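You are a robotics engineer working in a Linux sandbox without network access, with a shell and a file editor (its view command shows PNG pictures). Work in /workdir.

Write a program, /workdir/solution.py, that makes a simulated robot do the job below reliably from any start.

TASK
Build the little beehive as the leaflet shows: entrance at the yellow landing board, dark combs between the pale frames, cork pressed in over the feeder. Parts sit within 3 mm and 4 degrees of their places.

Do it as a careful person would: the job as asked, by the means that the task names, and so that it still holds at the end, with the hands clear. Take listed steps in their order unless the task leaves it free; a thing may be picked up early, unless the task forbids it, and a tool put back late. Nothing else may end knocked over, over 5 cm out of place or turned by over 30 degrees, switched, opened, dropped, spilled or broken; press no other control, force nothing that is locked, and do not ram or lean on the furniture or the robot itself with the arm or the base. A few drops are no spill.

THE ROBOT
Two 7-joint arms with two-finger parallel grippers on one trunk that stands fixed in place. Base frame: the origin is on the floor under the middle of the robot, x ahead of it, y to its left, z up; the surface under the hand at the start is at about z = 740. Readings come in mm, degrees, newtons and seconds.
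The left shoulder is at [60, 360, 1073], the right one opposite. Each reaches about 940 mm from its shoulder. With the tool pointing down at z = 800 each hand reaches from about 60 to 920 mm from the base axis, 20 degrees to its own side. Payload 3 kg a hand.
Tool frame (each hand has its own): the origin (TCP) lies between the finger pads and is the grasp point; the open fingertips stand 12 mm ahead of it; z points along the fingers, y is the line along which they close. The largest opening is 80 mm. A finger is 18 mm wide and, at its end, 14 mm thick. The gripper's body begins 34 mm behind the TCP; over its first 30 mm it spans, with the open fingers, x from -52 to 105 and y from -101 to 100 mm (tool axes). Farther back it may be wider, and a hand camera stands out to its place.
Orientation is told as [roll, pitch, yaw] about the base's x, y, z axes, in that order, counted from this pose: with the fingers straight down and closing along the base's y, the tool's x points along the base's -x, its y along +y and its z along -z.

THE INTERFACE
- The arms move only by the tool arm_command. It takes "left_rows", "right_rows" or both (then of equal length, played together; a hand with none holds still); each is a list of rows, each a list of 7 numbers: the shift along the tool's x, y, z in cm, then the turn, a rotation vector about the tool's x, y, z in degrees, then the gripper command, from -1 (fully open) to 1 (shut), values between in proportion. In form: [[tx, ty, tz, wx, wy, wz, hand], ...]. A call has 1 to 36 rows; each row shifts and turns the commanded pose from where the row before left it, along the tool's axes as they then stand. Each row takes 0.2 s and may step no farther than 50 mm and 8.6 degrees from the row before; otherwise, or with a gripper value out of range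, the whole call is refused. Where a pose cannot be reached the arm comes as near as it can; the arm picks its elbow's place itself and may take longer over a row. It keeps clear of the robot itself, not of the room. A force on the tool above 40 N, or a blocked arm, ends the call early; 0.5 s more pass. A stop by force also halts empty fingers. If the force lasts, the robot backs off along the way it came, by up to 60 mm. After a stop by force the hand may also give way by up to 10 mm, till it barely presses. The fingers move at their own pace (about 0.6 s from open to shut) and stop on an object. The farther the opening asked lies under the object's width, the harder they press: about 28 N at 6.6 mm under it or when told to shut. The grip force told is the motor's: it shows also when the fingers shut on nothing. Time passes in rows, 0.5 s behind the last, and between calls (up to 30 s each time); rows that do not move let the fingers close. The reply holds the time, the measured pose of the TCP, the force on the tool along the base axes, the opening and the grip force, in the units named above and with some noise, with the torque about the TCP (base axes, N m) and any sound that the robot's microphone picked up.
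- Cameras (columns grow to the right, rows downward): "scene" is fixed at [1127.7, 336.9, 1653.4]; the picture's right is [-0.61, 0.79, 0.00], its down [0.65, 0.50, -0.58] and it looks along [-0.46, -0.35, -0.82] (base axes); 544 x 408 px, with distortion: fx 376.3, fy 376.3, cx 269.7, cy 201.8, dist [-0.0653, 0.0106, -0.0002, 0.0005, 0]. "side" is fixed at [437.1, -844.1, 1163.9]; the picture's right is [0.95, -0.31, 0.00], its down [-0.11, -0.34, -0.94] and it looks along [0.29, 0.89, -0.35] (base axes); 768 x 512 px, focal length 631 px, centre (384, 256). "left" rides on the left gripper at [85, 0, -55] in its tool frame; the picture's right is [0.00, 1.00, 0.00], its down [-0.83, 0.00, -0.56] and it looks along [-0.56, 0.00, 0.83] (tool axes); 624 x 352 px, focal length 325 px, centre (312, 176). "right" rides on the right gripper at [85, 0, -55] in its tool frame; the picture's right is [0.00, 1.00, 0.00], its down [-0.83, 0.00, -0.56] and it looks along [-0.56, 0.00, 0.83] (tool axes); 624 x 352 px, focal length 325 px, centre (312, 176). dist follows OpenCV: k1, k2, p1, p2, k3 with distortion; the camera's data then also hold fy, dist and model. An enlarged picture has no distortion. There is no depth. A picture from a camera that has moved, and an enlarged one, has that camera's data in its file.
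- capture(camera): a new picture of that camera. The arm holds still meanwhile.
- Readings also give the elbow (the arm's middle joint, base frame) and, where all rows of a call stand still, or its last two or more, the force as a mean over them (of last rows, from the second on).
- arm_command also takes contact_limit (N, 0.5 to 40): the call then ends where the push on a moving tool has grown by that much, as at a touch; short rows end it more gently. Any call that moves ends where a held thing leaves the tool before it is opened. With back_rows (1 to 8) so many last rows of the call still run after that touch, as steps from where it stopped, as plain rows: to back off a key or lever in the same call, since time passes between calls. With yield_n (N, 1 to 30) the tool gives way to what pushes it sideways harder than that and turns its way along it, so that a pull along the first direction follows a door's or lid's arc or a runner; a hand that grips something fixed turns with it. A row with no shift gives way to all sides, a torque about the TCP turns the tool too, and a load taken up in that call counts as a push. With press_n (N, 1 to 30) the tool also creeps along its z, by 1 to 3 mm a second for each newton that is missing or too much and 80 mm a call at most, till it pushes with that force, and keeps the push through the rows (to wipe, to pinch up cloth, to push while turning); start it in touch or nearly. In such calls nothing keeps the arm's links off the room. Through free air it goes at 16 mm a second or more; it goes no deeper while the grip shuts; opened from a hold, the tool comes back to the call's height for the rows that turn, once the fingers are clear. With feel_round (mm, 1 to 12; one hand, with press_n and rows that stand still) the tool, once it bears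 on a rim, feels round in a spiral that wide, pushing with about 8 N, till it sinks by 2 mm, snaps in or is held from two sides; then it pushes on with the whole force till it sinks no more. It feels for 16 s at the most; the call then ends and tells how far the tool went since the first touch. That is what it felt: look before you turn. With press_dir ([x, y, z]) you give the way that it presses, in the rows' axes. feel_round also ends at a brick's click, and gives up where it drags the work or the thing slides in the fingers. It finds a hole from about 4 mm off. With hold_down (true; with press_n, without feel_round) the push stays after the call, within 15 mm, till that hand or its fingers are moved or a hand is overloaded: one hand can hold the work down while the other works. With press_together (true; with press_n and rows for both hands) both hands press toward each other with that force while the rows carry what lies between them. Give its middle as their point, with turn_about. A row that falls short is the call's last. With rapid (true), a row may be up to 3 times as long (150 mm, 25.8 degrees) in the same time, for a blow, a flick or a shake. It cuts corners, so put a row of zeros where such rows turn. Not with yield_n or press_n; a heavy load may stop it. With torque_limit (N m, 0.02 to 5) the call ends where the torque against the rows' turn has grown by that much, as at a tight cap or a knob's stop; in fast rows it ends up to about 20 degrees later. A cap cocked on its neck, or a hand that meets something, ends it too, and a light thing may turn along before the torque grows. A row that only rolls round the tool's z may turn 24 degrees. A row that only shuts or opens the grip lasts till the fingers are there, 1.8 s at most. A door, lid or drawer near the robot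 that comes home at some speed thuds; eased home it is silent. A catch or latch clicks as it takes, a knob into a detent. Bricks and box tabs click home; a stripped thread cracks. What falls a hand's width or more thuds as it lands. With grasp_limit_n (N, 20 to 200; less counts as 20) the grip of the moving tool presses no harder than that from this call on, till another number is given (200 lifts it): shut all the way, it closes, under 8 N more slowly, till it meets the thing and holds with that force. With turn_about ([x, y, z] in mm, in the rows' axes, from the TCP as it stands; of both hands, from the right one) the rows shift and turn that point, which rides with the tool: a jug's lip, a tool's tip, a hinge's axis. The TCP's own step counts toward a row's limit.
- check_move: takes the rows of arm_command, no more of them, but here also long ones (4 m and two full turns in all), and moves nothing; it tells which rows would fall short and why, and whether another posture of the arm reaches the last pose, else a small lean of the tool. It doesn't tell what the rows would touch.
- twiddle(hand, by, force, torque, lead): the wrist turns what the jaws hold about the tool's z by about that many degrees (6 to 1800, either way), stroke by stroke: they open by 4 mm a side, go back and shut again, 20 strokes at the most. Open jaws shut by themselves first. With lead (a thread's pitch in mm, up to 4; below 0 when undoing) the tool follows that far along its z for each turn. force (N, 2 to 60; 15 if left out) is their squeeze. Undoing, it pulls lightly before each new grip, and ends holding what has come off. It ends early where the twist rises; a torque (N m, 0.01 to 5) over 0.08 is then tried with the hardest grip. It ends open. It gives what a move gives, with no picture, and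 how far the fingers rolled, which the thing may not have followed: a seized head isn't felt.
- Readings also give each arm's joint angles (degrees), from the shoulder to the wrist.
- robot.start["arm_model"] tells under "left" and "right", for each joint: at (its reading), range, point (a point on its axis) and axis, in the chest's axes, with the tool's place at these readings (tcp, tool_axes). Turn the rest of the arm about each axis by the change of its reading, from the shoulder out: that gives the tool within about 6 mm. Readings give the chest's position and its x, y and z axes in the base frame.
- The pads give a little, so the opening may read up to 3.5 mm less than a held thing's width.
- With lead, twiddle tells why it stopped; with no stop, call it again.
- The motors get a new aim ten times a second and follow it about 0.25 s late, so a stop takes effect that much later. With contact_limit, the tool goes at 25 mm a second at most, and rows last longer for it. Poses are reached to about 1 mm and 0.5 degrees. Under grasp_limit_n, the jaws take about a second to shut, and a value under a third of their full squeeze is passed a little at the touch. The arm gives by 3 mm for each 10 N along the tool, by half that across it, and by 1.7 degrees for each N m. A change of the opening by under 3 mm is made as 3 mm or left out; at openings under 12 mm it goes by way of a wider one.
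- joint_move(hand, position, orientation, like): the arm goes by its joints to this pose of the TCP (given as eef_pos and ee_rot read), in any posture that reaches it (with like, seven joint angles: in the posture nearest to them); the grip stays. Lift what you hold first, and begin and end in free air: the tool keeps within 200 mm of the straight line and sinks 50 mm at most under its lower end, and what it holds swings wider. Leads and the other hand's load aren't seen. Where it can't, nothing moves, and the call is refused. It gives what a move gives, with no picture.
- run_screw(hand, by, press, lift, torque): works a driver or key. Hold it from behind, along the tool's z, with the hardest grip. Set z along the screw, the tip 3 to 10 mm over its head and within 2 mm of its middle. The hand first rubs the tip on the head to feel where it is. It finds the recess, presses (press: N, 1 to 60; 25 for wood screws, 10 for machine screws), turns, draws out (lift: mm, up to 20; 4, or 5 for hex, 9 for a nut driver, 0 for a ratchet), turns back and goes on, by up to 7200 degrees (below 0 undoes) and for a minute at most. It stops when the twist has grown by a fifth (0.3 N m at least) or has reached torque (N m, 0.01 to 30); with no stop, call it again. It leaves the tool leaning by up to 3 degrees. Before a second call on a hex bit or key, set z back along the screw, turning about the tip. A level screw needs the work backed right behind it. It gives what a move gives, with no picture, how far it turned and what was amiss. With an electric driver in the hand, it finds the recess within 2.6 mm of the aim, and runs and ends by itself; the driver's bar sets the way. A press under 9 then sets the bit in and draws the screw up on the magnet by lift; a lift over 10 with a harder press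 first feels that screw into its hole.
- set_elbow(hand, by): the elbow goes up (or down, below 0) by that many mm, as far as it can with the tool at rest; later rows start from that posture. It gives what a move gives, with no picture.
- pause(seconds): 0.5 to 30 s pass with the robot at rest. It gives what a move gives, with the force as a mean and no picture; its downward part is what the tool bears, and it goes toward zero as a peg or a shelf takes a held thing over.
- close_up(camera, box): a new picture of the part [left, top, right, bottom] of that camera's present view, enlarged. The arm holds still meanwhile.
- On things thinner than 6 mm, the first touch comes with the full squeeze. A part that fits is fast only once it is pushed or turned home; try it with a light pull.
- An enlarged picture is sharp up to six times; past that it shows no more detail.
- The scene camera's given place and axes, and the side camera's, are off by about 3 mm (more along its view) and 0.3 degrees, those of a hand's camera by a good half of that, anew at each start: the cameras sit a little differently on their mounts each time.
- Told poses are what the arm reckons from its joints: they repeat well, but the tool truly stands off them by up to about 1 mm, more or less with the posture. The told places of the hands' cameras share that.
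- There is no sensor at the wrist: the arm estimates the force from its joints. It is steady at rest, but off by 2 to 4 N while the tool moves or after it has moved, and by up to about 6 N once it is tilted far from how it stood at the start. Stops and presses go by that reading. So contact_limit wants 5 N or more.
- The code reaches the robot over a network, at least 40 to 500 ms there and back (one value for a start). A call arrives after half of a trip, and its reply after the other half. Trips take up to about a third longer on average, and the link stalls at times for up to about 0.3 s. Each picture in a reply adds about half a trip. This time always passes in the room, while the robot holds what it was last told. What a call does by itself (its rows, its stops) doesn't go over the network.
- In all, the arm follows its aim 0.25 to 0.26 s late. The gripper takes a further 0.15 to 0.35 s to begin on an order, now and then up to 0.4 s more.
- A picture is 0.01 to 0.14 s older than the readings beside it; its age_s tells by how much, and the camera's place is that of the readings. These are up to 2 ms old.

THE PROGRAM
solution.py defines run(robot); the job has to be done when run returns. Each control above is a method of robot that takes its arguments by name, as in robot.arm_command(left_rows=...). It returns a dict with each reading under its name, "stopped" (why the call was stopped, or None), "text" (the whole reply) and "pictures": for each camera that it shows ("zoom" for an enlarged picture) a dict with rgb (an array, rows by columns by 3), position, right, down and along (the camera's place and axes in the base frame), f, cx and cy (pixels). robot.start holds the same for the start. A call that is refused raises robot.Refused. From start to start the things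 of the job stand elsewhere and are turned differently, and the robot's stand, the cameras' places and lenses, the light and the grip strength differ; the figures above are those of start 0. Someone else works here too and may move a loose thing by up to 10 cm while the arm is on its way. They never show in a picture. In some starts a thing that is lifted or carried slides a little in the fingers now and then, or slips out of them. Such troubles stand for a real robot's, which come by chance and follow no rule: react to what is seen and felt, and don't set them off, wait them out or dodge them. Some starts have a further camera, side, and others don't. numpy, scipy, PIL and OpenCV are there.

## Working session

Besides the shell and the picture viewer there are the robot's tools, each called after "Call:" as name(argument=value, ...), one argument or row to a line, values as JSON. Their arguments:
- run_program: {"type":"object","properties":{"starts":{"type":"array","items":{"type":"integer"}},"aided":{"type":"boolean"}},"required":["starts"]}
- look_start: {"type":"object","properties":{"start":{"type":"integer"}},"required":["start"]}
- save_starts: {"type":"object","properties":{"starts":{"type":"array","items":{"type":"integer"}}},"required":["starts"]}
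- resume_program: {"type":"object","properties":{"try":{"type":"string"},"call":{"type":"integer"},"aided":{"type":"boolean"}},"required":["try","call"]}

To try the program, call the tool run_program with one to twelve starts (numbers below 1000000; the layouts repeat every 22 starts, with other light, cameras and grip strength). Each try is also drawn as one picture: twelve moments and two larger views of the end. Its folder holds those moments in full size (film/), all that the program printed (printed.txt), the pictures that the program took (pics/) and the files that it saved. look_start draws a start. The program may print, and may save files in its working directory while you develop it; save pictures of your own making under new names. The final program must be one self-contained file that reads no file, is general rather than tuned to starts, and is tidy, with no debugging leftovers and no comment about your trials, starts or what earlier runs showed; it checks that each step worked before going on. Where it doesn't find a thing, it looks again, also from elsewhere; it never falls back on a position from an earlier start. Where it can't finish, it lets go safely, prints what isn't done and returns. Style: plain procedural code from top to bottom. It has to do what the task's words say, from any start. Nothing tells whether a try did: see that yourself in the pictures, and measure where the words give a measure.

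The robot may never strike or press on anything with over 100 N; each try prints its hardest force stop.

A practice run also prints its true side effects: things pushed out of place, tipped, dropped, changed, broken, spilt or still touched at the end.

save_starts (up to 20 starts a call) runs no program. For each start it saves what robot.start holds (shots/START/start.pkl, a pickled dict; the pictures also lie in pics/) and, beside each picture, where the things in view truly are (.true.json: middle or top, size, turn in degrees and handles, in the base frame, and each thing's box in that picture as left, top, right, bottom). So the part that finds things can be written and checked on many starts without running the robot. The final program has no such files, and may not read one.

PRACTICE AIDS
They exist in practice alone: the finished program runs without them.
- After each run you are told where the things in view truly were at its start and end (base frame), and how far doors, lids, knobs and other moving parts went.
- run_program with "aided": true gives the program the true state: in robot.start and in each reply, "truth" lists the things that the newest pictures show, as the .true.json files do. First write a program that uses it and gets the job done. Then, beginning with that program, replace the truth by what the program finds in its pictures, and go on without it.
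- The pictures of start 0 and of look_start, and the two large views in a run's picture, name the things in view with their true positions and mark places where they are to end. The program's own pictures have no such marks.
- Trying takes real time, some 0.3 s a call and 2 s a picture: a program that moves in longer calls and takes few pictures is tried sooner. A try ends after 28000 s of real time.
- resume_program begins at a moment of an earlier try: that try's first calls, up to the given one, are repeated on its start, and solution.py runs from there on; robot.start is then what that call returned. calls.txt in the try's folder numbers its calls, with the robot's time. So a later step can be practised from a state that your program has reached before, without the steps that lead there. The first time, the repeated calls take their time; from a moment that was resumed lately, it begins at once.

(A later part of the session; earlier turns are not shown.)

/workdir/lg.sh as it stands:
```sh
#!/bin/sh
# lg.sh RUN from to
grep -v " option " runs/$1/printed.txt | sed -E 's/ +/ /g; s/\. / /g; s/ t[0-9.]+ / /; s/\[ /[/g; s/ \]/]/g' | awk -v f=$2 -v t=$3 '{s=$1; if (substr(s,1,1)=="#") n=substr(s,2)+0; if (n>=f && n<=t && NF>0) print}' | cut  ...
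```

```bash
cd /workdir && cat > solution.py <<'E'
def run(robot):
    s = robot.start
    print(s["time"], s.get("stopped"), s.get("heard"), s.get("right_eef_pos"), s.get("right_contact_force"), s.get("right_gripper_width"))
E
sh lg.sh 049_start89 255 320 150 | grep -v -E "hive|confirm"
```

```text
#256 measure comb 2 [0.57 -0.07 1.02 -0.15 0.27 0.15] 0.96 each [0.99 0.95 0.87 0.91] [665.7 -1.7 739.9 0 -0 -99.9]
#256 seat comb 2 1.38
#256 STEP pale frame 1
#256 grasp pale frame 1 11.77 [0 0 3 180 0 -0.]
 #257 r n18 [627.4 -435.2 979.8 -0.8 -0.1 -4.1] err [0.3 -0.3 0.2 0.1 -0.1 0] F [-1.1 2.7 0.7] w 32.1 
 #259 r n7 [628.6 -434.9 891.4 -0.1 -0.1 -4.1] err [-0 -0.1 0.6 0.1 -0.1 -0] F [-1.2 0 3.6] w 32.1 
 #261 r n8 [628.8 -435.6 841.1 -0.1 -0.1 -4.1] err [-0.1 -0.7 0.9 0.1 -0.1 -0] F [-1.2 0.7 1.5] w 32.1 
 #262 r n1 [628.8 -435.7 841.2 -0.1 -0.1 -4.1] err [-0.1 -0.8 0.8 0.1 -0.1 -0] F [-1.2 0.4 1.6] w 15.1 
 #263 r n4 [628.5 -435.2 869.3 -0.1 -0.1 -4.1] err [0.2 -0.3 0.7 0.1 -0.1 -0] F [0.1 1.7 2.4] w 15.1 
 #264 r n7 [629.1 -434.9 979.9 -0.1 -0.1 -4.1] err [-0.4 0 0.1 0.1 -0.1 -0] F [-1.2 0.6 0.4] w 15.1 
 #265 r n16 [660.9 -33.1 995.6 -0.1 0.1 -9.7] err [-0.7 0.1 0.4 0.1 0.1 -0.2] F [-2 0.8 2.1] w 15.1 
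#267 measure pale frame 1 [0.17 0.02 1.15 -0.02 0.25 0.01] 0.85 each [0.81 0.88 0.9 0.88] [666 -1.5 740 0 -0 -99.9]
 #268 r n2 [661.2 -33.3 969.2 -0.1 0.1 -10.2] err [-0.5 -0.2 0.6 0.1 -0.1 0.3] F [-1.2 -0.1 2.3] w 15.1 
#270 measure pale frame 1 [0.35 -0.02 1.47 -0.03 0.28 0.09] 0.84 each [0.77 0.88 0.94 0.89] [666 -1.5 739.9 0 -0 -99.9]
 #271 r n18 [660.5 -33.1 885.7 -0.1 0.1 -10.2] err [0.3 -0 0.8 0.1 -0.2 0.2] F [1.3 -0.1 1.9] w 15.1 
#273 measure pale frame 1 [0.41 -0.06 1.56 -0 0.23 -0.05] 0.93 each [0.99 0.9 0.94 0.91] [666 -1.5 739.9 0 0 -99.8]
 #274 r n3 [661.1 -33.5 883.3 0.2 -2.4 -9.9] err [0.7 -0.3 -0.3 -0.2 -0.1 0.1] F [-0.5 -0.7 2] w 15.1 
 #275 r n3 [662.1 -33.2 882.1 0.2 -2.3 -9.9] err [0.3 0 0.8 -0.2 -0 0.1] F [-1.4 0.3 1.4] w 15.1 
 #276 r n3 [662.4 -34 883.1 0.2 -2.3 -9.9] err [-0.3 -0.4 0.5 -0.2 -0 0.1] F [-1.1 -0.7 1.7] w 15.1 
 #277 r n3 [661.2 -33.5 883 0.2 -2.3 -9.9] err [0.4 -0.5 0.6 -0.2 -0 0.1] F [-0.2 -0.4 2] w 15.1 
 #278 r n23 [660.4 -33.6 868.7 0.1 -0.1 -9.8] err [0.1 -0.6 -1.1 -0.1 -0.3 0] F [-0.5 1.5 6.9] w 15.1 
#280 measure pale frame 1 [0.38 -0.02 1.89 0 0.26 -0.12] 0.91 each [0.99 0.79 0.94 0.9] [665.9 -1.9 739.8 0 0 -99.8]
#280 entered [0.38 0.15 11.78 -0.09 0.35 -0.12]
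 #281 r n1 [660.9 -32.7 868.8 0.1 -0.1 -9.8] err [-0.2 0.3 -1.2 -0.1 -0.3 0] F [-0.8 1.9 7.1] w 19.9 
 #282 r n3 [660.3 -33.6 897.2 0.1 -0.1 -9.8] err [0.3 -0.6 0.4 -0.1 -0.3 0] F [-1.4 1 1.1] w 20.1 
 #283 r n7 [660.3 -33.9 1009.9 -0.1 0.2 -9.8] err [0.3 -0.9 0.1 0.1 -0 0] F [0.1 1.6 0.1] w 20.1 
#285 measure pale frame 1 [-0.06 0.29 0.86 0.1 0.06 0.01] 0.84 each [0.93 0.78 0.91 0.91] [666 -1.5 740 0 0 -99.9]
#285 seat pale frame 1 0.95
#285 STEP pale frame 2
#285 grasp pale frame 2 62.25 [0 0 3 180 0 -0.]
 #286 r n15 [630.9 -384.6 979 -0.8 -0.3 -4.3] err [0.7 0.1 1 -0.1 -0.3 0.1] F [-0.8 1.6 0.7] w 32.1 
 #288 r n7 [631.9 -385.1 891.6 -0.3 0 -4.3] err [0.3 -0.4 0.4 0.3 0 0.3] F [-0.5 0.8 3.4] w 32.1 
 #290 r n8 [632.1 -385.2 841.3 -0.3 0.1 -4.3] err [0.1 -0.2 0.7 0.3 0.1 0.2] F [-2 1.6 4.4] w 32.1 
 #291 r n1 [632.1 -385.2 841.3 0.1 0.3 -4.3] err [0.1 -0.2 0.7 -0.1 0.3 0.2] F [-0.7 0 3.8] w 15.1 
 #292 r n4 [631.4 -385.1 870 0.1 0.3 -4.3] err [0.9 -0.1 0 -0.1 0.3 0.2] F [-0.9 -0.3 0.7] w 15.1 
 #293 r n7 [631.7 -384.9 979.1 0.1 0.3 -4.3] err [0.6 0.1 0.9 -0.1 0.3 0.2] F [-0.8 -1 1.2] w 15.1 
 #294 r n17 [676.7 61.7 995.9 0.2 -0.1 -9.7] err [0.3 0.1 0.1 -0.2 -0.1 -0.2] F [1.1 -0.8 3.2] w 15.1 
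#296 measure pale frame 2 [0.43 -0.03 1.55 0.01 0.55 0.04] 0.91 each [0.98 0.86 0.9 0.9] [665.7 -1.6 740 0 -0 -99.9]
 #297 r n2 [676.6 61.5 969.1 -0.1 0.4 -10.2] err [0.5 -0 0.3 0.1 -0.1 0.3] F [-0.2 -0.2 2.4] w 15.1 
#299 measure pale frame 2 [0.15 -0.13 1.56 0.01 0.49 -0.03] 0.91 each [0.97 0.87 0.88 0.9] [665.8 -1.6 740 0 -0 -99.9]
 #300 r n18 [675.7 61.1 886.4 -0.1 0.4 -9.7] err [1.1 -0.4 -0 0.1 -0.1 -0.1] F [-2.5 0.2 1.5] w 15.1 
#302 measure pale frame 2 [0.02 -0.05 1.1 0 0.88 0.01] 0.91 each [0.98 0.83 0.87 0.92] [666 -1.3 740 -0 -0 -99.8]
 #303 r n3 [677 61.5 883.5 -0.1 -1.4 -9.7] err [0.8 -0.3 -0 0.1 0.2 -0.1] F [-0.1 0.6 3.8] w 15.1 
 #304 r n3 [677.9 61.9 882.6 -0.1 -1.4 -9.7] err [0.7 0 0.7 0.1 0.2 -0.1] F [-2.2 2 3] w 15.1 
 #305 r n3 [677.7 61.7 883.5 -0.1 -1.4 -9.7] err [0.9 -0.1 0.4 0.1 0.2 -0.1] F [-2.4 1.9 1.2] w 15.1 
 #306 r n23 [675.6 62.3 867.5 -0.1 0.6 -9.7] err [1.5 0.2 0.6 0.1 -0.3 -0.1] F [-1.2 -0.8 2.7] w 15.1 
#308 measure pale frame 2 [0.22 -0.06 1.59 0 1.09 -0.05] 0.93 each [0.97 0.88 0.92 0.94] [666.2 -1.1 740 -0 -0 -99.8]
#308 entered [1.69 -0.14 10.09 0.09 0.49 0.01]
 #309 r n1 [675.6 62.3 867.6 -0.1 0.6 -9.7] err [1.5 0.2 0.5 0.1 -0.3 -0.1] F [-1.9 2.2 3.7] w 20.1 
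 #310 r n3 [676.1 61.8 896.8 -0.1 0.7 -9.7] err [1.4 -0.2 1.3 0.1 -0.2 -0.1] F [-1.4 -1.1 1.8] w 20.1 
 #311 r n7 [676.1 61.6 1009.4 -0.1 0.6 -9.7] err [1.4 -0.4 0.6 0.1 -0.3 -0.1] F [-0.2 -0.6 -0.9] w 20.1 
#313 measure pale frame 2 [0.55 0.2 1.19 0.12 -0.29 -0.63] 0.85 each [0.92 0.79 0.87 0.92] [665.7 -2.3 740 0 0 -99.9]
#313 seat pale frame 2 1.58
#313 STEP cover
 #314 r n22 [458.1 -249.1 1157 0.3 -33.1 50] err [0.1 0.4 0.5 -0.3 -0.1 -0] F [0.3 0.9 3.7] w 80.1 
#314 grasp cover 138.50 [0 0 25.5 180 0 180]
 #315 l n16 [680.4 579.6 980 -0.1 -0.1 -90] err [-0.1 0.5 0 0.1 -0.1 0.1] F [0 -0.2 0.8] w 41.7 
 #317 l n9 [680.7 579.6 816.1 -0.1 -0.1 -90] err [-0.2 0.5 -0.6 0.1 -0.1 0.2] F [0.7 -0.6 0.3] w 41.7 
#318 grasp cover 138.50 [0 0 25.5 180 0 180]
 #319 l n9 [680.1 580 980.5 -0.1 -0.1 -90] err [0.2 -0.1 -0.5 0.1 -0.1 0.2] F [0 -0.7 0.8] w 41.7 
#320 find cover [613 510.4 740.1 -0 -0 -90.1] 0.87
#320 grasp cover 106.12 [0 0 25.5 180 0 180]
```

Call:
resume_program(
  try="048_start89",
  call=273,
  aided=true,
)

```text
start 89: the program ran to its end; ended at 580 s after 0 calls; force stops 1, the hardest at 40 N; side effects: none; picture: runs/061_start89/film.png
truly, at the start (base frame, mm): hive floor middle [854.0, 30.0, 802.0], turned -106.0 degrees; long wall middle [796.0, 333.0, 802.0], turned 114.0 degrees; long wall middle [844.0, 353.0, 802.0], turned 114.0 degrees; entrance wall middle [704.0, 292.0, 802.0], turned -66.0 degrees; vent wall middle [752.0, 313.0, 802.0], turned -66.0 degrees; foundation frame middle [628.0, -435.0, 794.0], turned -4.0 degrees; comb frame middle [639.0, -285.0, 794.0], turned -4.0 degrees; comb frame middle [642.0, -236.0, 794.0], turned -4.0 degrees; foundation frame middle [632.0, -385.0, 794.0], turned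 -4.0 degrees; frame feeder middle [635.0, -335.0, 794.0], turned -4.0 degrees; inner cover middle [635.0, -11.0, 757.0], turned -94.0 degrees; hive roof middle [856.0, -269.0, 780.0], turned -93.0 degrees; cork middle [627.0, 196.0, 752.0], turned -92.0 degrees; slotted stand middle [635.0, -335.0, 754.0], turned -4.0 degrees; slotted stand middle [776.0, 324.0, 754.0], turned -66.0 degrees
truly, at the end (base frame, mm): hive floor middle [669.0, 17.0, 802.0], turned -100.0 degrees; long wall middle [604.0, 9.0, 812.0], turned -100.0 degrees; long wall middle [727.0, -13.0, 812.0], turned 80.0 degrees; entrance wall middle [682.0, 93.0, 812.0], turned -10.0 degrees; vent wall middle [649.0, -96.0, 812.0], turned -10.0 degrees; foundation frame middle [661.0, -33.0, 812.0], turned -9.0 degrees; comb frame middle [667.0, -1.0, 812.0], turned -10.0 degrees; comb frame middle [671.0, 30.0, 812.0], turned -10.0 degrees; foundation frame middle [632.0, -385.0, 794.0], turned -4.0 degrees; frame feeder middle [654.0, -65.0, 812.0], turned -10.0 degrees; inner cover middle [681.0, 581.0, 757.0], turned -90.0 degrees; hive roof middle [856.0, -269.0, 780.0], turned -93.0 degrees; cork middle [627.0, 196.0, 752.0], turned -92.0 degrees; slotted stand middle [635.0, -335.0, 754.0], turned -4.0 degrees; slotted stand middle [776.0, 324.0, 754.0], turned -66.0 degrees
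579.9 stopped in row 1 (right hand): the force on the tool passed its limit at 40 N (the readings are from after the stop); the commanded pose is now the measured one None [660.0, -32.0, 869.5] [-1.4, 0.3, 0.9] 20.1
```

```bash
cd /workdir && ls && wc -l src/* final_047.py solution.py
```

```text
again.sh
build.sh
chk.py
cols.py
cols2.py
cols3.py
cols4.py
core.py
dev.py
drops.py
ends047.txt
exp
final.py
final_040.py
final_047.py
fit_floor.py
fit_rest.py
fit_u.py
kin.py
leaf.py
lg.sh
lib0.py
loop.sh
mkexp.sh
mktruth.py
mont.py
mos.py
oldstate.py
opts.py
ov.py
pics
rec.sh
replay.py
runs
shcase.py
shots
solution.py
solution_main.py
src
src_ctx10
src_ctx11
src_ctx3
src_ctx4
src_ctx5
src_ctx6
src_ctx7
src_ctx8
src_ctx9
start0
tab.py
tcase.py
tconf.py
tile.py
tl.py
tloose.py
tplan.py
truthlib.py
tsearch.py
tsnap.py
tsurvey.py
v
views.py
vt.py
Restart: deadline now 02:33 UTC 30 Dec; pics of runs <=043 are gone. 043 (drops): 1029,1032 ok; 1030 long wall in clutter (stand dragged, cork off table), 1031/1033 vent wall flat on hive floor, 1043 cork
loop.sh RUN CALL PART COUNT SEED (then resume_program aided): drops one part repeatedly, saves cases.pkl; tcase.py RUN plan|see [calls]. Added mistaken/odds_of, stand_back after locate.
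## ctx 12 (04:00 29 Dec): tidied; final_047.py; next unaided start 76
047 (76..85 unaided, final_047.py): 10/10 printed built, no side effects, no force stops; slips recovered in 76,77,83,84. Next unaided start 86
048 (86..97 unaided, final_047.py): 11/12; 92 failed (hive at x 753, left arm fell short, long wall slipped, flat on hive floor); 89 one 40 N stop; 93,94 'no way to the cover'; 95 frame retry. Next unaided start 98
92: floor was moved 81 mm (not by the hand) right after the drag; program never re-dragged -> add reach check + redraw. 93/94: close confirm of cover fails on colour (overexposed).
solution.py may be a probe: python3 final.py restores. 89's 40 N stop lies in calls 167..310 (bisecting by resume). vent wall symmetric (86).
    77 src/1_head.py
   225 src/2_shapes.py
   465 src/3_vision.py
   334 src/4_motion.py
   207 src/5_find.py
   110 src/6_take.py
   455 src/7_recover.py
   348 src/8_steps.py
   104 src/9_dev.py
  2189 final_047.py
     3 solution.py
  4517 total
```

```bash
cd /workdir && cp final_047.py solution.py && cat src/1_head.py src/4_motion.py src/5_find.py
```

```text
"""Builds the little beehive: walls, frames, inner cover, cork and roof, in the leaflet's order.

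Parts are found by matching their edges and colours in the hand cameras' pictures. The hive
floor is first drawn near enough for an upright hand to reach all of it.
Lengths are in mm and angles in degrees; poses are 4 x 4 matrices in the base frame.
"""
import cv2
import numpy as np
from numpy.linalg import inv, norm
from scipy.spatial.transform import Rotation

TABLE = 740.0
TABLE_X, TABLE_Y = (530.0, 1280.0), (-700.0, 700.0)


# ---------------------------------------------------------------- poses

def pose(place=(0, 0, 0), roll=0.0, pitch=0.0, yaw=0.0):
    T = np.eye(4)
    T[:3, :3] = Rotation.from_euler("xyz", [roll, pitch, yaw], degrees=True).as_matrix()
    T[:3, 3] = place
    return T


def shift(x=0.0, y=0.0, z=0.0):
    return pose((x, y, z))


def shifts(steps):
    return twist(np.concatenate([steps, np.zeros_like(steps)], -1))


def turns(rotations):
    return twist(np.concatenate([np.zeros_like(rotations), rotations], -1))


def twist(step):
    """The pose(s) given by a shift and a rotation vector."""
    step = np.asarray(step, float)
    T = np.tile(np.eye(4), step.shape[:-1] + (1, 1))
    T[..., :3, :3] = Rotation.from_rotvec(step[..., 3:].reshape(-1, 3), degrees=True).as_matrix().reshape(*T.shape[:-2], 3, 3)
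    T[..., :3, 3] = step[..., :3]
    return T


def untwist(T):
    return np.r_[T[:3, 3], Rotation.from_matrix(T[:3, :3]).as_rotvec(degrees=True)]


def apart(A, B):
    """The distance and the angle between two poses."""
    step = untwist(inv(A) @ B)
    return norm(step[:3]), norm(step[3:])


def apply(T, points):
    return np.asarray(points, float) @ np.swapaxes(T[..., :3, :3], -1, -2) + (
        T[..., None, :3, 3] if T.ndim > 2 else T[:3, 3])


def heading(T):
    """How far a pose is turned about the vertical."""
    return np.degrees(np.arctan2(T[..., 1, 0] - T[..., 0, 1], T[..., 0, 0] + T[..., 1, 1]))


def angle_of(cosine):
    return np.degrees(np.arccos(np.clip(cosine, -1, 1)))


def wrap(angle, middle=0.0):
    return (angle - middle + 180) % 360 - 180 + middle


def grid(*axes):
    return np.stack(np.meshgrid(*axes, indexing="ij"), -1).reshape(-1, len(axes)).astype(float)


# ---------------------------------------------------------------- moving

class Setback(Exception):
    """A step did not work out, and may be begun anew."""


class GiveUp(Exception):
    """The job cannot be finished."""


DOWN = np.diag([-1.0, 1.0, -1.0, 1.0])      # the tool with its fingers straight down
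CAMERA = pose((85, 0, -55), pitch=-34) @ pose(yaw=90)       # a hand's camera, in the tool's axes
PICTURE, FOCAL = np.array([624, 352]), 325
SIGN = {"left": 1, "right": -1}
OTHER = {"left": "right", "right": "left"}
CLEAR_Z = TABLE + 240                       # at this height the tool, and what it carries, passes over everything
LONGEST = 716.0                             # the arm from shoulder to wrist, stretched as far as is sound
EASY = np.array([0, 0, 0, 100, 0, 73, -45])         # the middle of each joint's useful range
SPAN = np.array([164, 99, 164, 68, 164, 106, 164])  # and how far that goes to either side


def shoulder(side):
    return np.array([60.0, 360.0 * SIGN[side], 1073.0])


def stretch(side, T):
    """How far the wrist is from the shoulder with the tool at T."""
    fingers = T[..., :3, 2]
    way = T[..., :3, 3] - 207 * fingers - shoulder(side)
    along = (way * fingers).sum(-1)
    return np.hypot(along, norm(way - along[..., None] * fingers, axis=-1) - 88)


def drawn_in(side, T, limit=LONGEST - 4):
    """T, drawn toward the shoulder as far as is needed to reach it."""
    way = (shoulder(side) - T[:3, 3]) * (1, 1, 0)
    for back in range(0, 400, 2):
        nearer = shift(*way / norm(way) * back) @ T
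        if stretch(side, nearer) <= limit:
            break
    return nearer


def direction(way):
    return np.degrees(np.arctan2(way[..., 1], way[..., 0]))


def bearing(side, T):
    return direction(T[..., :3, 3] - shoulder(side))


def wrist_turn(side, T):
    """How far the last joint stands from the middle of its range, about, with the tool at T."""
    return wrap(heading(T @ DOWN) - bearing(side, T) + 45 * SIGN[side])


def lean(T):
    return angle_of(-T[..., 2, 2])


def sideways(T):
    return lean(T) > 56


def arm_of(start, side):
    """The arm's joint axes and tool in the base frame, at the given readings."""
    model, chest, tool = start["arm_model"][side], np.eye(4), np.eye(4)
    chest[:3, :3], chest[:3, 3] = np.transpose(start["chest axes"]), start["chest position"]
    tool[:3, :3], tool[:3, 3] = Rotation.from_matrix(np.transpose(model["tool_axes"])).as_matrix(), model["tcp"]
    axes = model["axis"] @ chest[:3, :3].T
    return {"readings": np.array(model["at"]), "points": apply(chest, model["point"]),
            "axes": axes / norm(axes, axis=1, keepdims=True), "tool": chest @ tool}


def arm_at(side, joints):
    """For rows of joint angles: the tool's pose, a point of each joint and its axis."""
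    arm, T, points, axes = hands[side]["arm"], np.tile(np.eye(4), (len(joints), 1, 1)), [], []
    for point, axis, angles in zip(arm["points"], arm["axes"], (joints - arm["readings"]).T):
        points.append(T[:, :3, :3] @ point + T[:, :3, 3])
        axes.append(T[:, :3, :3] @ axis)
        T = T @ shift(*point) @ turns(angles[:, None] * axis) @ shift(*-point)
    return T @ arm["tool"], np.stack(points, 1), np.stack(axes, 1)


def solve(side, poses, joints):
    """Joint angles for tool poses, found from the given ones, and how awkward they are: endlessly if out of range."""
    for ease in 3 * 0.8 ** np.arange(30):
        T, points, axes = arm_at(side, joints)
        spin = Rotation.from_matrix(poses[:, :3, :3] @ np.swapaxes(T[:, :3, :3], 1, 2)).as_rotvec(degrees=True)
        miss = np.c_[(poses - T)[:, :3, 3], 5 * spin]
        slopes = np.concatenate([np.radians(np.cross(axes, T[:, None, :3, 3] - points)), 5 * axes], 2)
        pull = ease * (np.array([1, 2, 4, 1, 1, 1, 0.5]) / 100 + 0.3 * ((joints - EASY) / SPAN) ** 12)
        step = np.linalg.solve(slopes @ np.swapaxes(slopes, 1, 2) + (pull + 0.1 * ease)[:, None] * np.eye(7),
                               slopes @ miss[..., None] - (pull * (joints - EASY))[..., None])[..., 0]
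        joints = wrap(joints + step / np.maximum(1, abs(step).max(1, keepdims=True) / 30), EASY)
    strain = abs(joints - EASY) / SPAN
    ground = relief([hand["holds"] for hand in hands.values()], 50)
    sound = (norm(miss, axis=1) < 1.5) & (strain.max(1) < 0.96) & (height_over(ground, points[:, 4]) > 70)
    return joints, np.where(sound, 120 * (strain ** 8).sum(1) + strain[:, [2, 4]] @ (30, 15), np.inf)


def postures(side, poses):
    """The easiest joint angles for each tool pose, and how awkward they are."""
    seeds = np.array([(0, 10, 0, 110, twisted, 70, -45) for twisted in (0, -120, 120)], float)
    joints, costs = solve(side, poses.repeat(3, 0), np.tile(seeds, (len(poses), 1)))
    best = 3 * np.arange(len(poses)) + costs.reshape(-1, 3).argmin(1)
    return joints[best], costs[best]


def effort(side, poses):
    """How awkward tool poses are for the arm: more so near those that have failed."""
    cost = postures(side, poses)[1] + 0.4 * lean(poses) if len(poses) else np.zeros(0)
    for failed in hands[side]["failed"]:
        angle = angle_of(((poses[:, :3, :3] * failed[:3, :3]).sum((1, 2)) - 1) / 2)
        cost += 150 * np.exp(-(norm(poses[:, :3, 3] - failed[:3, 3], axis=1) / 50) ** 2 - (angle / 35) ** 2)
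    return cost


def note(reply):
    """Takes over the readings of a reply."""
    for side, hand in hands.items():
        if side + "_eef_pos" in reply:
            hand["tool"] = pose(reply[side + "_eef_pos"], *reply[side + "_ee_rot"]) @ DOWN
            hand["opening"] = reply[side + "_gripper_width"]
            hand["force"] = np.array(reply[side + "_contact_force"])
            hand["joints"] = np.array(reply[side + "_joint angles"])
            hand["heard"], hand["stopped"] = reply.get("heard", ""), reply.get("stopped")
            if hand["holds"]:
                places[hand["holds"]] = hand["tool"] @ hand["held"]
    return reply


def check_holds():
    for hand in hands.values():
        if hand["holds"] and hand["opening"] < 4:
            name, hand["holds"] = hand["holds"], None
            astray.add(name)
            raise Setback(f"the {name} slipped out of the fingers")


def rows_along(side, path):
    """The argument that takes a hand through the poses, one a row."""
    steps = [untwist(inv(A) @ B) for A, B in zip([hands[side]["aim"], *path], path)]
    return {side + "_rows": [[*map(float, step[:3] / 10), *map(float, step[3:]), hands[side]["grip"]] for step in steps]}


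def follow(robot, side, path, **options):
    """Runs the tool through the poses. Tells whether it went through without a stop."""
    hand = hands[side]
    for first in range(0, len(path), 36):
        piece = path[first:first + 36]
        reply = note(robot.arm_command(**rows_along(side, piece), **options))
        hand["aim"] = piece[-1]
        distance, angle = apart(hand["aim"], hand["tool"])
        trace("follow", side, reply, len(piece))
        short = reply["stopped"] or angle > 2.5 or (distance > 6 and norm(hand["force"]) < 8)
        if short:
            hand["aim"] = hand["tool"]
        check_holds()
        if short:
            return False
    return True


def line(A, B, step=40.0, turn=7.5):
    """Poses from A to B, at most step and turn apart, with a gentle start and end."""
    distance, angle = apart(A, B)
    count = max(distance / step, angle / turn, 1e-6)
    shares = np.ones(int(np.ceil(count)))
    if count > 1.5 and step > 12:
        shares = np.r_[0.3, 0.7, shares[1:], 0.7, 0.3]
    spin = untwist(inv(A) @ B)[3:]
    return [shift(*(B - A)[:3, 3] * s) @ A @ twist(np.r_[0, 0, 0, spin * s]) for s in np.cumsum(shares) / shares.sum()]


def move(robot, side, *stops, step=40.0, rest=1, **options):
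    """Moves in straight lines through the stops and rests at the last. Tells whether it got there."""
    path = [hands[side]["aim"]]
    for T in stops:
        path += line(path[-1], T, step)
    return follow(robot, side, path[1:] + path[-1:] * rest, **options)


def raised(T, height):
    return shift(z=max(0.0, height - T[2, 3])) @ T


def swing(side, A, B):
    """Poses from A to B that turn the hand the way round that the wrist allows."""
    turn = wrist_turn(side, B) + bearing(side, B) - wrist_turn(side, A) - bearing(side, A)
    unturned = B.copy()
    unturned[:3, :3] = pose(yaw=-turn)[:3, :3] @ B[:3, :3]
    distance, tilt = apart(A, unturned)
    count = int(np.ceil(max(distance / 42, (abs(turn) + tilt) / 8, 1e-6)))
    shares = np.r_[0.3, 0.7, np.ones(count - 1), 0.7, 0.3] if count > 1 else np.ones(1)
    spin, path = untwist(inv(A) @ unturned)[3:], []
    for s in np.cumsum(shares) / shares.sum():
        T = pose(yaw=turn * s) @ A @ twist(np.r_[0, 0, 0, spin * s])
        T[:3, 3] = A[:3, 3] + (B - A)[:3, 3] * s
        path.append(T)
    return path


def high_over(side, T):
    """A pose in free air over T, where the arm may change its posture."""
    if sideways(T):
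        return drawn_in(side, raised(shift(max(0, 620 - T[0, 3])) @ T, CLEAR_Z + 70), LONGEST - 15)
    return drawn_in(side, raised(T, CLEAR_Z + 110), LONGEST - 15)


def rise(robot, side, height=CLEAR_Z, **options):
    start = hands[side]["aim"]
    if sideways(start):
        return move(robot, side, raised(start, TABLE + 150), high_over(side, start), **options)
    return move(robot, side, drawn_in(side, raised(start, height), LONGEST), **options)


def change_posture(robot, side, goal):
    """Takes a hand high over the goal, with the arm in the posture that suits the goal best."""
    hand, T = hands[side], high_over(side, goal)
    joints = solve(side, T[None], postures(side, goal[None])[0])[0][0]
    rise(robot, side, CLEAR_Z + 110, rest=0)
    turn = Rotation.from_matrix((T @ DOWN)[:3, :3]).as_euler("xyz", degrees=True)
    try:
        reply = note(robot.joint_move(hand=side, position=T[:3, 3].tolist(), orientation=turn.tolist(), like=joints.tolist()))
        there = not reply["stopped"]
        hand["aim"] = T if there else hand["tool"]
        trace("follow", side, reply, 0)
        check_holds()
    except robot.Refused:
        trace("refused")
        way = arm_at(side, np.linspace(hand["joints"], joints, 3 + int(abs(joints - hand["joints"]).sum() / 8)))[0]
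        there = move(robot, side, *(raised(between, CLEAR_Z + 60) for between in way[1:-1]), T)
    trace("joints", hand["joints"], joints)
    if not there:
        raise Setback(f"the {side} arm did not get into its posture")


def straighten(robot, side):
    """Brings an arm that is twisted, or whose tool leans far, into its usual posture."""
    hand = hands[side]
    if lean(hand["aim"]) > 42 or abs(hand["joints"][4]) > 90:
        y = np.clip(hand["aim"][1, 3] * SIGN[side], 200, 500) * SIGN[side]
        change_posture(robot, side, pose((620, y, CLEAR_Z), yaw=-45 * SIGN[side]) @ DOWN)


def travel(robot, side, goal, height=CLEAR_Z):
    """Goes up, over and down to a goal at which the tool leans little."""
    hand = hands[side]
    straighten(robot, side)
    drifted = abs(hand["joints"][2]) > (45 if hand["joints"][1] > -20 else 30)
    for anew in (drifted and not hand["holds"] and apart(hand["aim"], goal)[0] > 150, True):
        if anew:
            change_posture(robot, side, goal)
        start = hand["aim"]
        if norm((goal - start)[:2, 3]) < 12 and apart(start, goal)[1] < 5:
            path = line(start, goal)
        else:
            up, over = drawn_in(side, raised(start, height), LONGEST), drawn_in(side, raised(goal, height), LONGEST)
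            path = line(start, up) + swing(side, up, over) + line(over, goal)
        there = follow(robot, side, path + [goal])
        if hand["stopped"] or (there and abs(hand["joints"][[0, 2]]).max() < 110):
            break
    if not there:
        raise Setback(f"the {side} arm did not get where it was sent")
    hand["aim"] = hand["aim"] @ twist(0.3 * untwist(inv(hand["aim"]) @ hand["tool"]))


def reach(robot, side, goal, *onward):
    """Goes to a goal at which the tool may lean anyhow, if the arm can also go on from there through the poses given."""
    change_posture(robot, side, goal)
    over = raised(goal, TABLE + 150) if sideways(goal) else drawn_in(side, raised(goal, CLEAR_Z + 30), LONGEST)
    text = robot.check_move(**rows_along(side, [over, goal, *onward]))["text"]
    trace("reach", text)
    if "fall short" in text:
        raise Setback(f"the {side} arm would fall short")
    if not (move(robot, side, over, rest=0) and move(robot, side, goal, step=20)):
        raise Setback(f"the {side} arm did not get where it was sent")


def stand_back(robot, side):
    rest = pose((470, 520 * SIGN[side], 1130)) @ DOWN
    if apart(rest, hands[side]["aim"])[0] > 30:
        travel(robot, side, rest)


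def set_opening(robot, side, width):
    hands[side]["grip"] = float(1 - width / 40)
    return follow(robot, side, [hands[side]["aim"]])


def look(robot, side):
    reply = note(robot.capture(camera=side))
    check_holds()
    return view_of(reply["pictures"][side], side)


def look_closely(robot, side, points):
    """An enlarged picture that holds the points."""
    seen = apply(inv(hands[side]["tool"] @ CAMERA), points)
    at = PICTURE / 2 + FOCAL * seen[:, :2] / np.maximum(seen[:, 2:], 1)
    half = PICTURE / 2 * np.clip(((np.ptp(at, axis=0) + 20) / PICTURE).max(), 0.25, 1)
    centre = np.clip((at.min(0) + at.max(0)) / 2, half, PICTURE - half)
    frame = [int(round(edge)) for edge in (*centre - half, *centre + half)]
    return view_of(note(robot.close_up(camera=side, box=frame))["pictures"]["zoom"], side)


def viewpoint(side, target, distance, yaw, slant=25.0):
    """The tool pose from which the camera has the target in full view, slant degrees from straight down."""
    T = pose(target, pitch=25 - slant, yaw=yaw) @ DOWN
    return drawn_in(side, T @ shift(-85 + 0.42 * distance, 0, 55 - 0.91 * distance), LONGEST - 15)


def gap(points, ignore=()):
    """For each point, how far it is at least from the table's parts."""
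    least = np.full(points.shape[:-1], 1000.0)
    for name, place in places.items():
        if name not in ignore:
            local = apply(inv(place), points.reshape(-1, 3))
            for planes in shape_of(name)["solids"]:
                least = np.minimum(least, (local @ planes[:, :3].T - planes[:, 3]).max(1).reshape(least.shape))
    return least


def hand_points(opening):
    """Points on the fingers, the gripper's body, the camera and the wrist, in the tool's axes."""
    half = opening / 2
    return np.r_[grid([-9, 0, 9], [-half - 14, -half, half, half + 14], [12, 1, -10]), grid(both(11), both(half + 24), [-22]),
                 grid(np.linspace(-36, 36, 6), np.linspace(-104, 104, 15), [-31]),
                 grid(both(36), np.linspace(-104, 104, 9), [-64, -100]),
                 grid(np.linspace(-54, 108, 12), [-26, 0, 26], [-42, -90]), grid([-54, 108], [-19, -13, -6, 6, 13, 19], [-42]),
                 grid(np.linspace(-70, 70, 5), np.linspace(-70, 70, 5), [-140, -190])]


# ---------------------------------------------------------------- finding the parts

LONG_WALLS = ["long wall 1", "long wall 2"]
WALLS = LONG_WALLS + ["entrance wall", "vent wall"]
FRAMES = ["feeder", "comb 1", "comb 2", "pale frame 1", "pale frame 2"]
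PARTS = [*WALLS, *FRAMES, "cover", "cork", "roof"]
SURE = 0.5      # share of matched edges at which a part counts as seen
waited = {}     # part -> where it stood when it was last taken


def doubt_of(name):
    return IN_STAND if WAITING[kind(name)] else ON_TABLE


def middle(name):
    return apply(places[name], shape_of(name)["bounds"].mean(0))


def level(name):
    """Sets a waiting part's noted pose upright, at its waiting height."""
    places[name] = pose((*places[name][:2, 3], TABLE + WAITING[kind(name)]), yaw=heading(places[name]))


def find(name, views, near=None, least=SURE):
    """Searches pictures for a waiting part and notes its place."""
    T, merit = search(name, views, doubt_of(name), near)
    trace("find", name, T, merit)
    if merit > least:
        places[name] = T
    return merit > least


def survey(robot, side, names):
    """Looks over the hand's side of the table, from one place after another, till it has found the parts."""
    missing = list(names)
    for x, y, yaw in ((690, 190, 0), (720, 50, -20), (700, 350, -80), (700, 100, -100),
                      (700, 480, 0), (820, 250, -40), (640, 200, 60)):
        views = []
        for aside in both(60):
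            travel(robot, side, viewpoint(side, (x, (y + aside) * SIGN[side], TABLE + 70), 470, yaw * SIGN[side], 21))
            views.append(look(robot, side))
        missing = [name for name in missing if not find(name, views)]
        if not missing:
            return
    raise GiveUp("not found: " + ", ".join(missing))


def note_stand(stand, names):
    """The stand lies under the row of parts that it holds."""
    centre = np.mean([places[name][:2, 3] for name in names], axis=0)
    places[stand] = pose((*centre, TABLE), yaw=heading(places[names[0]]))


def confirm(name, view):
    """Fits a waiting part near its noted place. Tells whether it is there."""
    level(name)
    nudges = grid(np.arange(-24, 24.1, 1.5), np.arange(-8, 8.1), [0], [0], [0], np.arange(-4, 4.1))
    T, _ = track(name, places[name], [view], doubt_of(name), places[name] @ twist(nudges))
    T, merit = either_way(name, T, [view], doubt_of(name))
    trace("confirm", name, T, merit, places[name])
    if merit > SURE:
        places[name] = T
    return merit > SURE


def look_for(robot, side, name):
    """Looks from several sides for a waiting part that has left its noted place."""
    for yaw in (0, -90, 50):
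        travel(robot, side, viewpoint(side, (*middle(name)[:2], TABLE + 60), 420, yaw * SIGN[side], 15))
        if find(name, [look(robot, side)], places[name], 0.65):
            return
    astray.add(name)
    raise Setback(f"the {name} does not stand near its place")


def see_again(robot, side, name):
    """Checks that a waiting part is where it was; if not, finds it anew. Tells whether it was there."""
    view, was = look(robot, side), places[name]
    if confirm(name, view):
        return apart(was, places[name])[0] < 8
    if not find(name, [view], was):
        look_for(robot, side, name)
    return False


def calibrate(robot, side, name, yaws):
    """Finds how the camera sits on the hand, from views of one part from several sides."""
    for _ in range(3):
        views = []
        for k, yaw in enumerate(yaws):
            travel(robot, side, viewpoint(side, middle(name), (300, 350)[k % 2], yaw * SIGN[side], (22, 36)[k % 2]))
            views.append(look(robot, side))
        if not confirm(name, views[-1]) and not find(name, views, places[name]):
            survey(robot, side, [name])
            continue
        level(name)
        T, = fit_together(views, [(name, places[name], ON_TABLE, places[name])], (10, 8, 6, 4, 3, 2, 2, 1.5),
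                          {side: MOUNT_DOUBT})
        shares = [edge_share(name, T, [view]) for view in views]
        trace("calibrate", side, name, T, views[0]["offset"], shares)
        if min(shares) > SURE:
            places[name] = T
            hands[side].update(mount=views[0]["offset"], calibrated=True)
            return
    raise GiveUp(f"there is no steady view of the {name}")


def move_hive(T):
    places["floor"] = T
    for name, seat in built.items():
        places[name] = T @ seat


def in_hive(name):
    return inv(places["floor"]) @ places[name]


def see_hive(view):
    """Measures where the hive stands. Tells whether it is near its noted place."""
    level("floor")
    nudges = grid(np.arange(-15, 16, 1.0), np.arange(-15, 16, 1.0), [0], [0], [0], np.arange(-6, 7, 1))
    T, share = track("floor", places["floor"], [view], HIVE, places["floor"] @ twist(nudges))
    trace("hive", view["side"], T, share)
    move_hive(T if share > SURE else places["floor"])
    return share > SURE


def find_hive(view):
    """Searches widely for a hive that has been moved. Tells whether it was found."""
    was = places["floor"]
    turned = [best_match("floor", [view], was, was @ twist(grid(*[np.arange(-120, 121, 3)] * 2, [0], [0], [0], [yaw])))
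              for yaw in range(-30, 31, 2)]
    move_hive(best_match("floor", [view], was, np.array(turned)))
    found = see_hive(view)
    if not found:
        move_hive(was)
    return found


def off_seat(name, seat):
    """How far the part's farthest corner is from its place. Height counts most, as only a seated part goes right down."""
    corners = grid(*shape_of(name)["bounds"].T) * ((0, 0, 1) if name == "cork" else 1)
    if name in WALLS + FRAMES:
        corners = corners[corners[:, 2] == corners[:, 2].max()]
    return norm((apply(in_hive(name), corners) - apply(seat, corners)) * (0.6, 0.6, 1), axis=1).max()


def nearer_hand(side, point):
    """The hand that suits a point of the table: the given one, unless the point lies on the other's side."""
    return OTHER[side] if point[1] * SIGN[side] < -60 and hands[OTHER[side]]["calibrated"] else side


def check_neighbours(name, views, target):
    """Looks whether the waiting parts near a fallen one are where they were. Tells whether one has gone astray."""
    was = len(astray)
    for other in [other for other in PARTS if other != name and other not in [*built, *astray]]:
        if norm(middle(other)[:2] - target) < 150:
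            T, share = fit(other, places[other], views, doubt_of(other), (5, 4, 3, 2, 1.5))
            if share < 0.55:
                waited[other] = places[other]
                T, share = search_loose(other, views, middle(other)[:2], [T])
                astray.add(other)
            trace("neighbour", other, T, share, other in astray)
            places[other] = T if share > SURE else shift(z=-TABLE) @ places[other]
    return len(astray) > was


def locate(robot, side, name, seats=()):
    """Finds a part wherever and however it lies, first near its noted place. Gives the hand that suits it; the other stands back.

    What may be the part is looked at again, enlarged and from other sides.
    """
    guesses = [places[name], waited.get(name, places[name]), *(places["floor"] @ seat for seat in seats[:2])]
    bounds = shape_of(name)["bounds"]
    last = np.clip(middle(name)[:2], (600, -600), (900, 600))
    further = sorted(grid([650, 880], [-500, -170, 170, 500]), key=lambda target: norm(target - last))
    looks, best = [(target, None) for target in [last, *further]], (0.4, None)
    while looks:
        target, corners = looks.pop(0)
        side = nearer_hand(side, target)
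        stand_back(robot, OTHER[side])
        hands[side]["grip"], views = -1.0, []
        for yaw, slant in ((-130, 28), (-50, 14), (35, 36)) if corners is None else ((50, 20), (-30, 40), (-110, 36)):
            travel(robot, side, viewpoint(side, (*target, TABLE + 40), 400, yaw * SIGN[side], slant))
            views.append(look(robot, side) if corners is None else look_closely(robot, side, corners))
        if corners is None and norm(target - places["floor"][:2, 3]) < 200:
            see_hive(views[1]) or find_hive(views[1])
        T, merit = search_loose(name, views, target, guesses)
        places[name] = T
        if corners is None and check_neighbours(name, views, target):
            T, merit = search_loose(name, views, target, [T, *guesses])
        trace("locate", name, T, merit, views)
        found, better = apply(T, bounds.mean(0))[:2], merit > best[0] + 0.02
        if merit > best[0]:
            best, guesses = (merit, T), [T, *guesses]
        if merit > (0.78 if corners is None else 0.62) and norm(found - target) < 120:
            break
        if better:
            looks.insert(0, (found, apply(T, grid(*(bounds + [[-25], [25]]).T))))
    if best[0] < (0.72 if name == "cork" else 0.58):
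        raise GiveUp(f"the {name} is not to be found")
    places[name] = best[1]
    side = nearer_hand(side, middle(name))
    stand_back(robot, OTHER[side])
    return side
```

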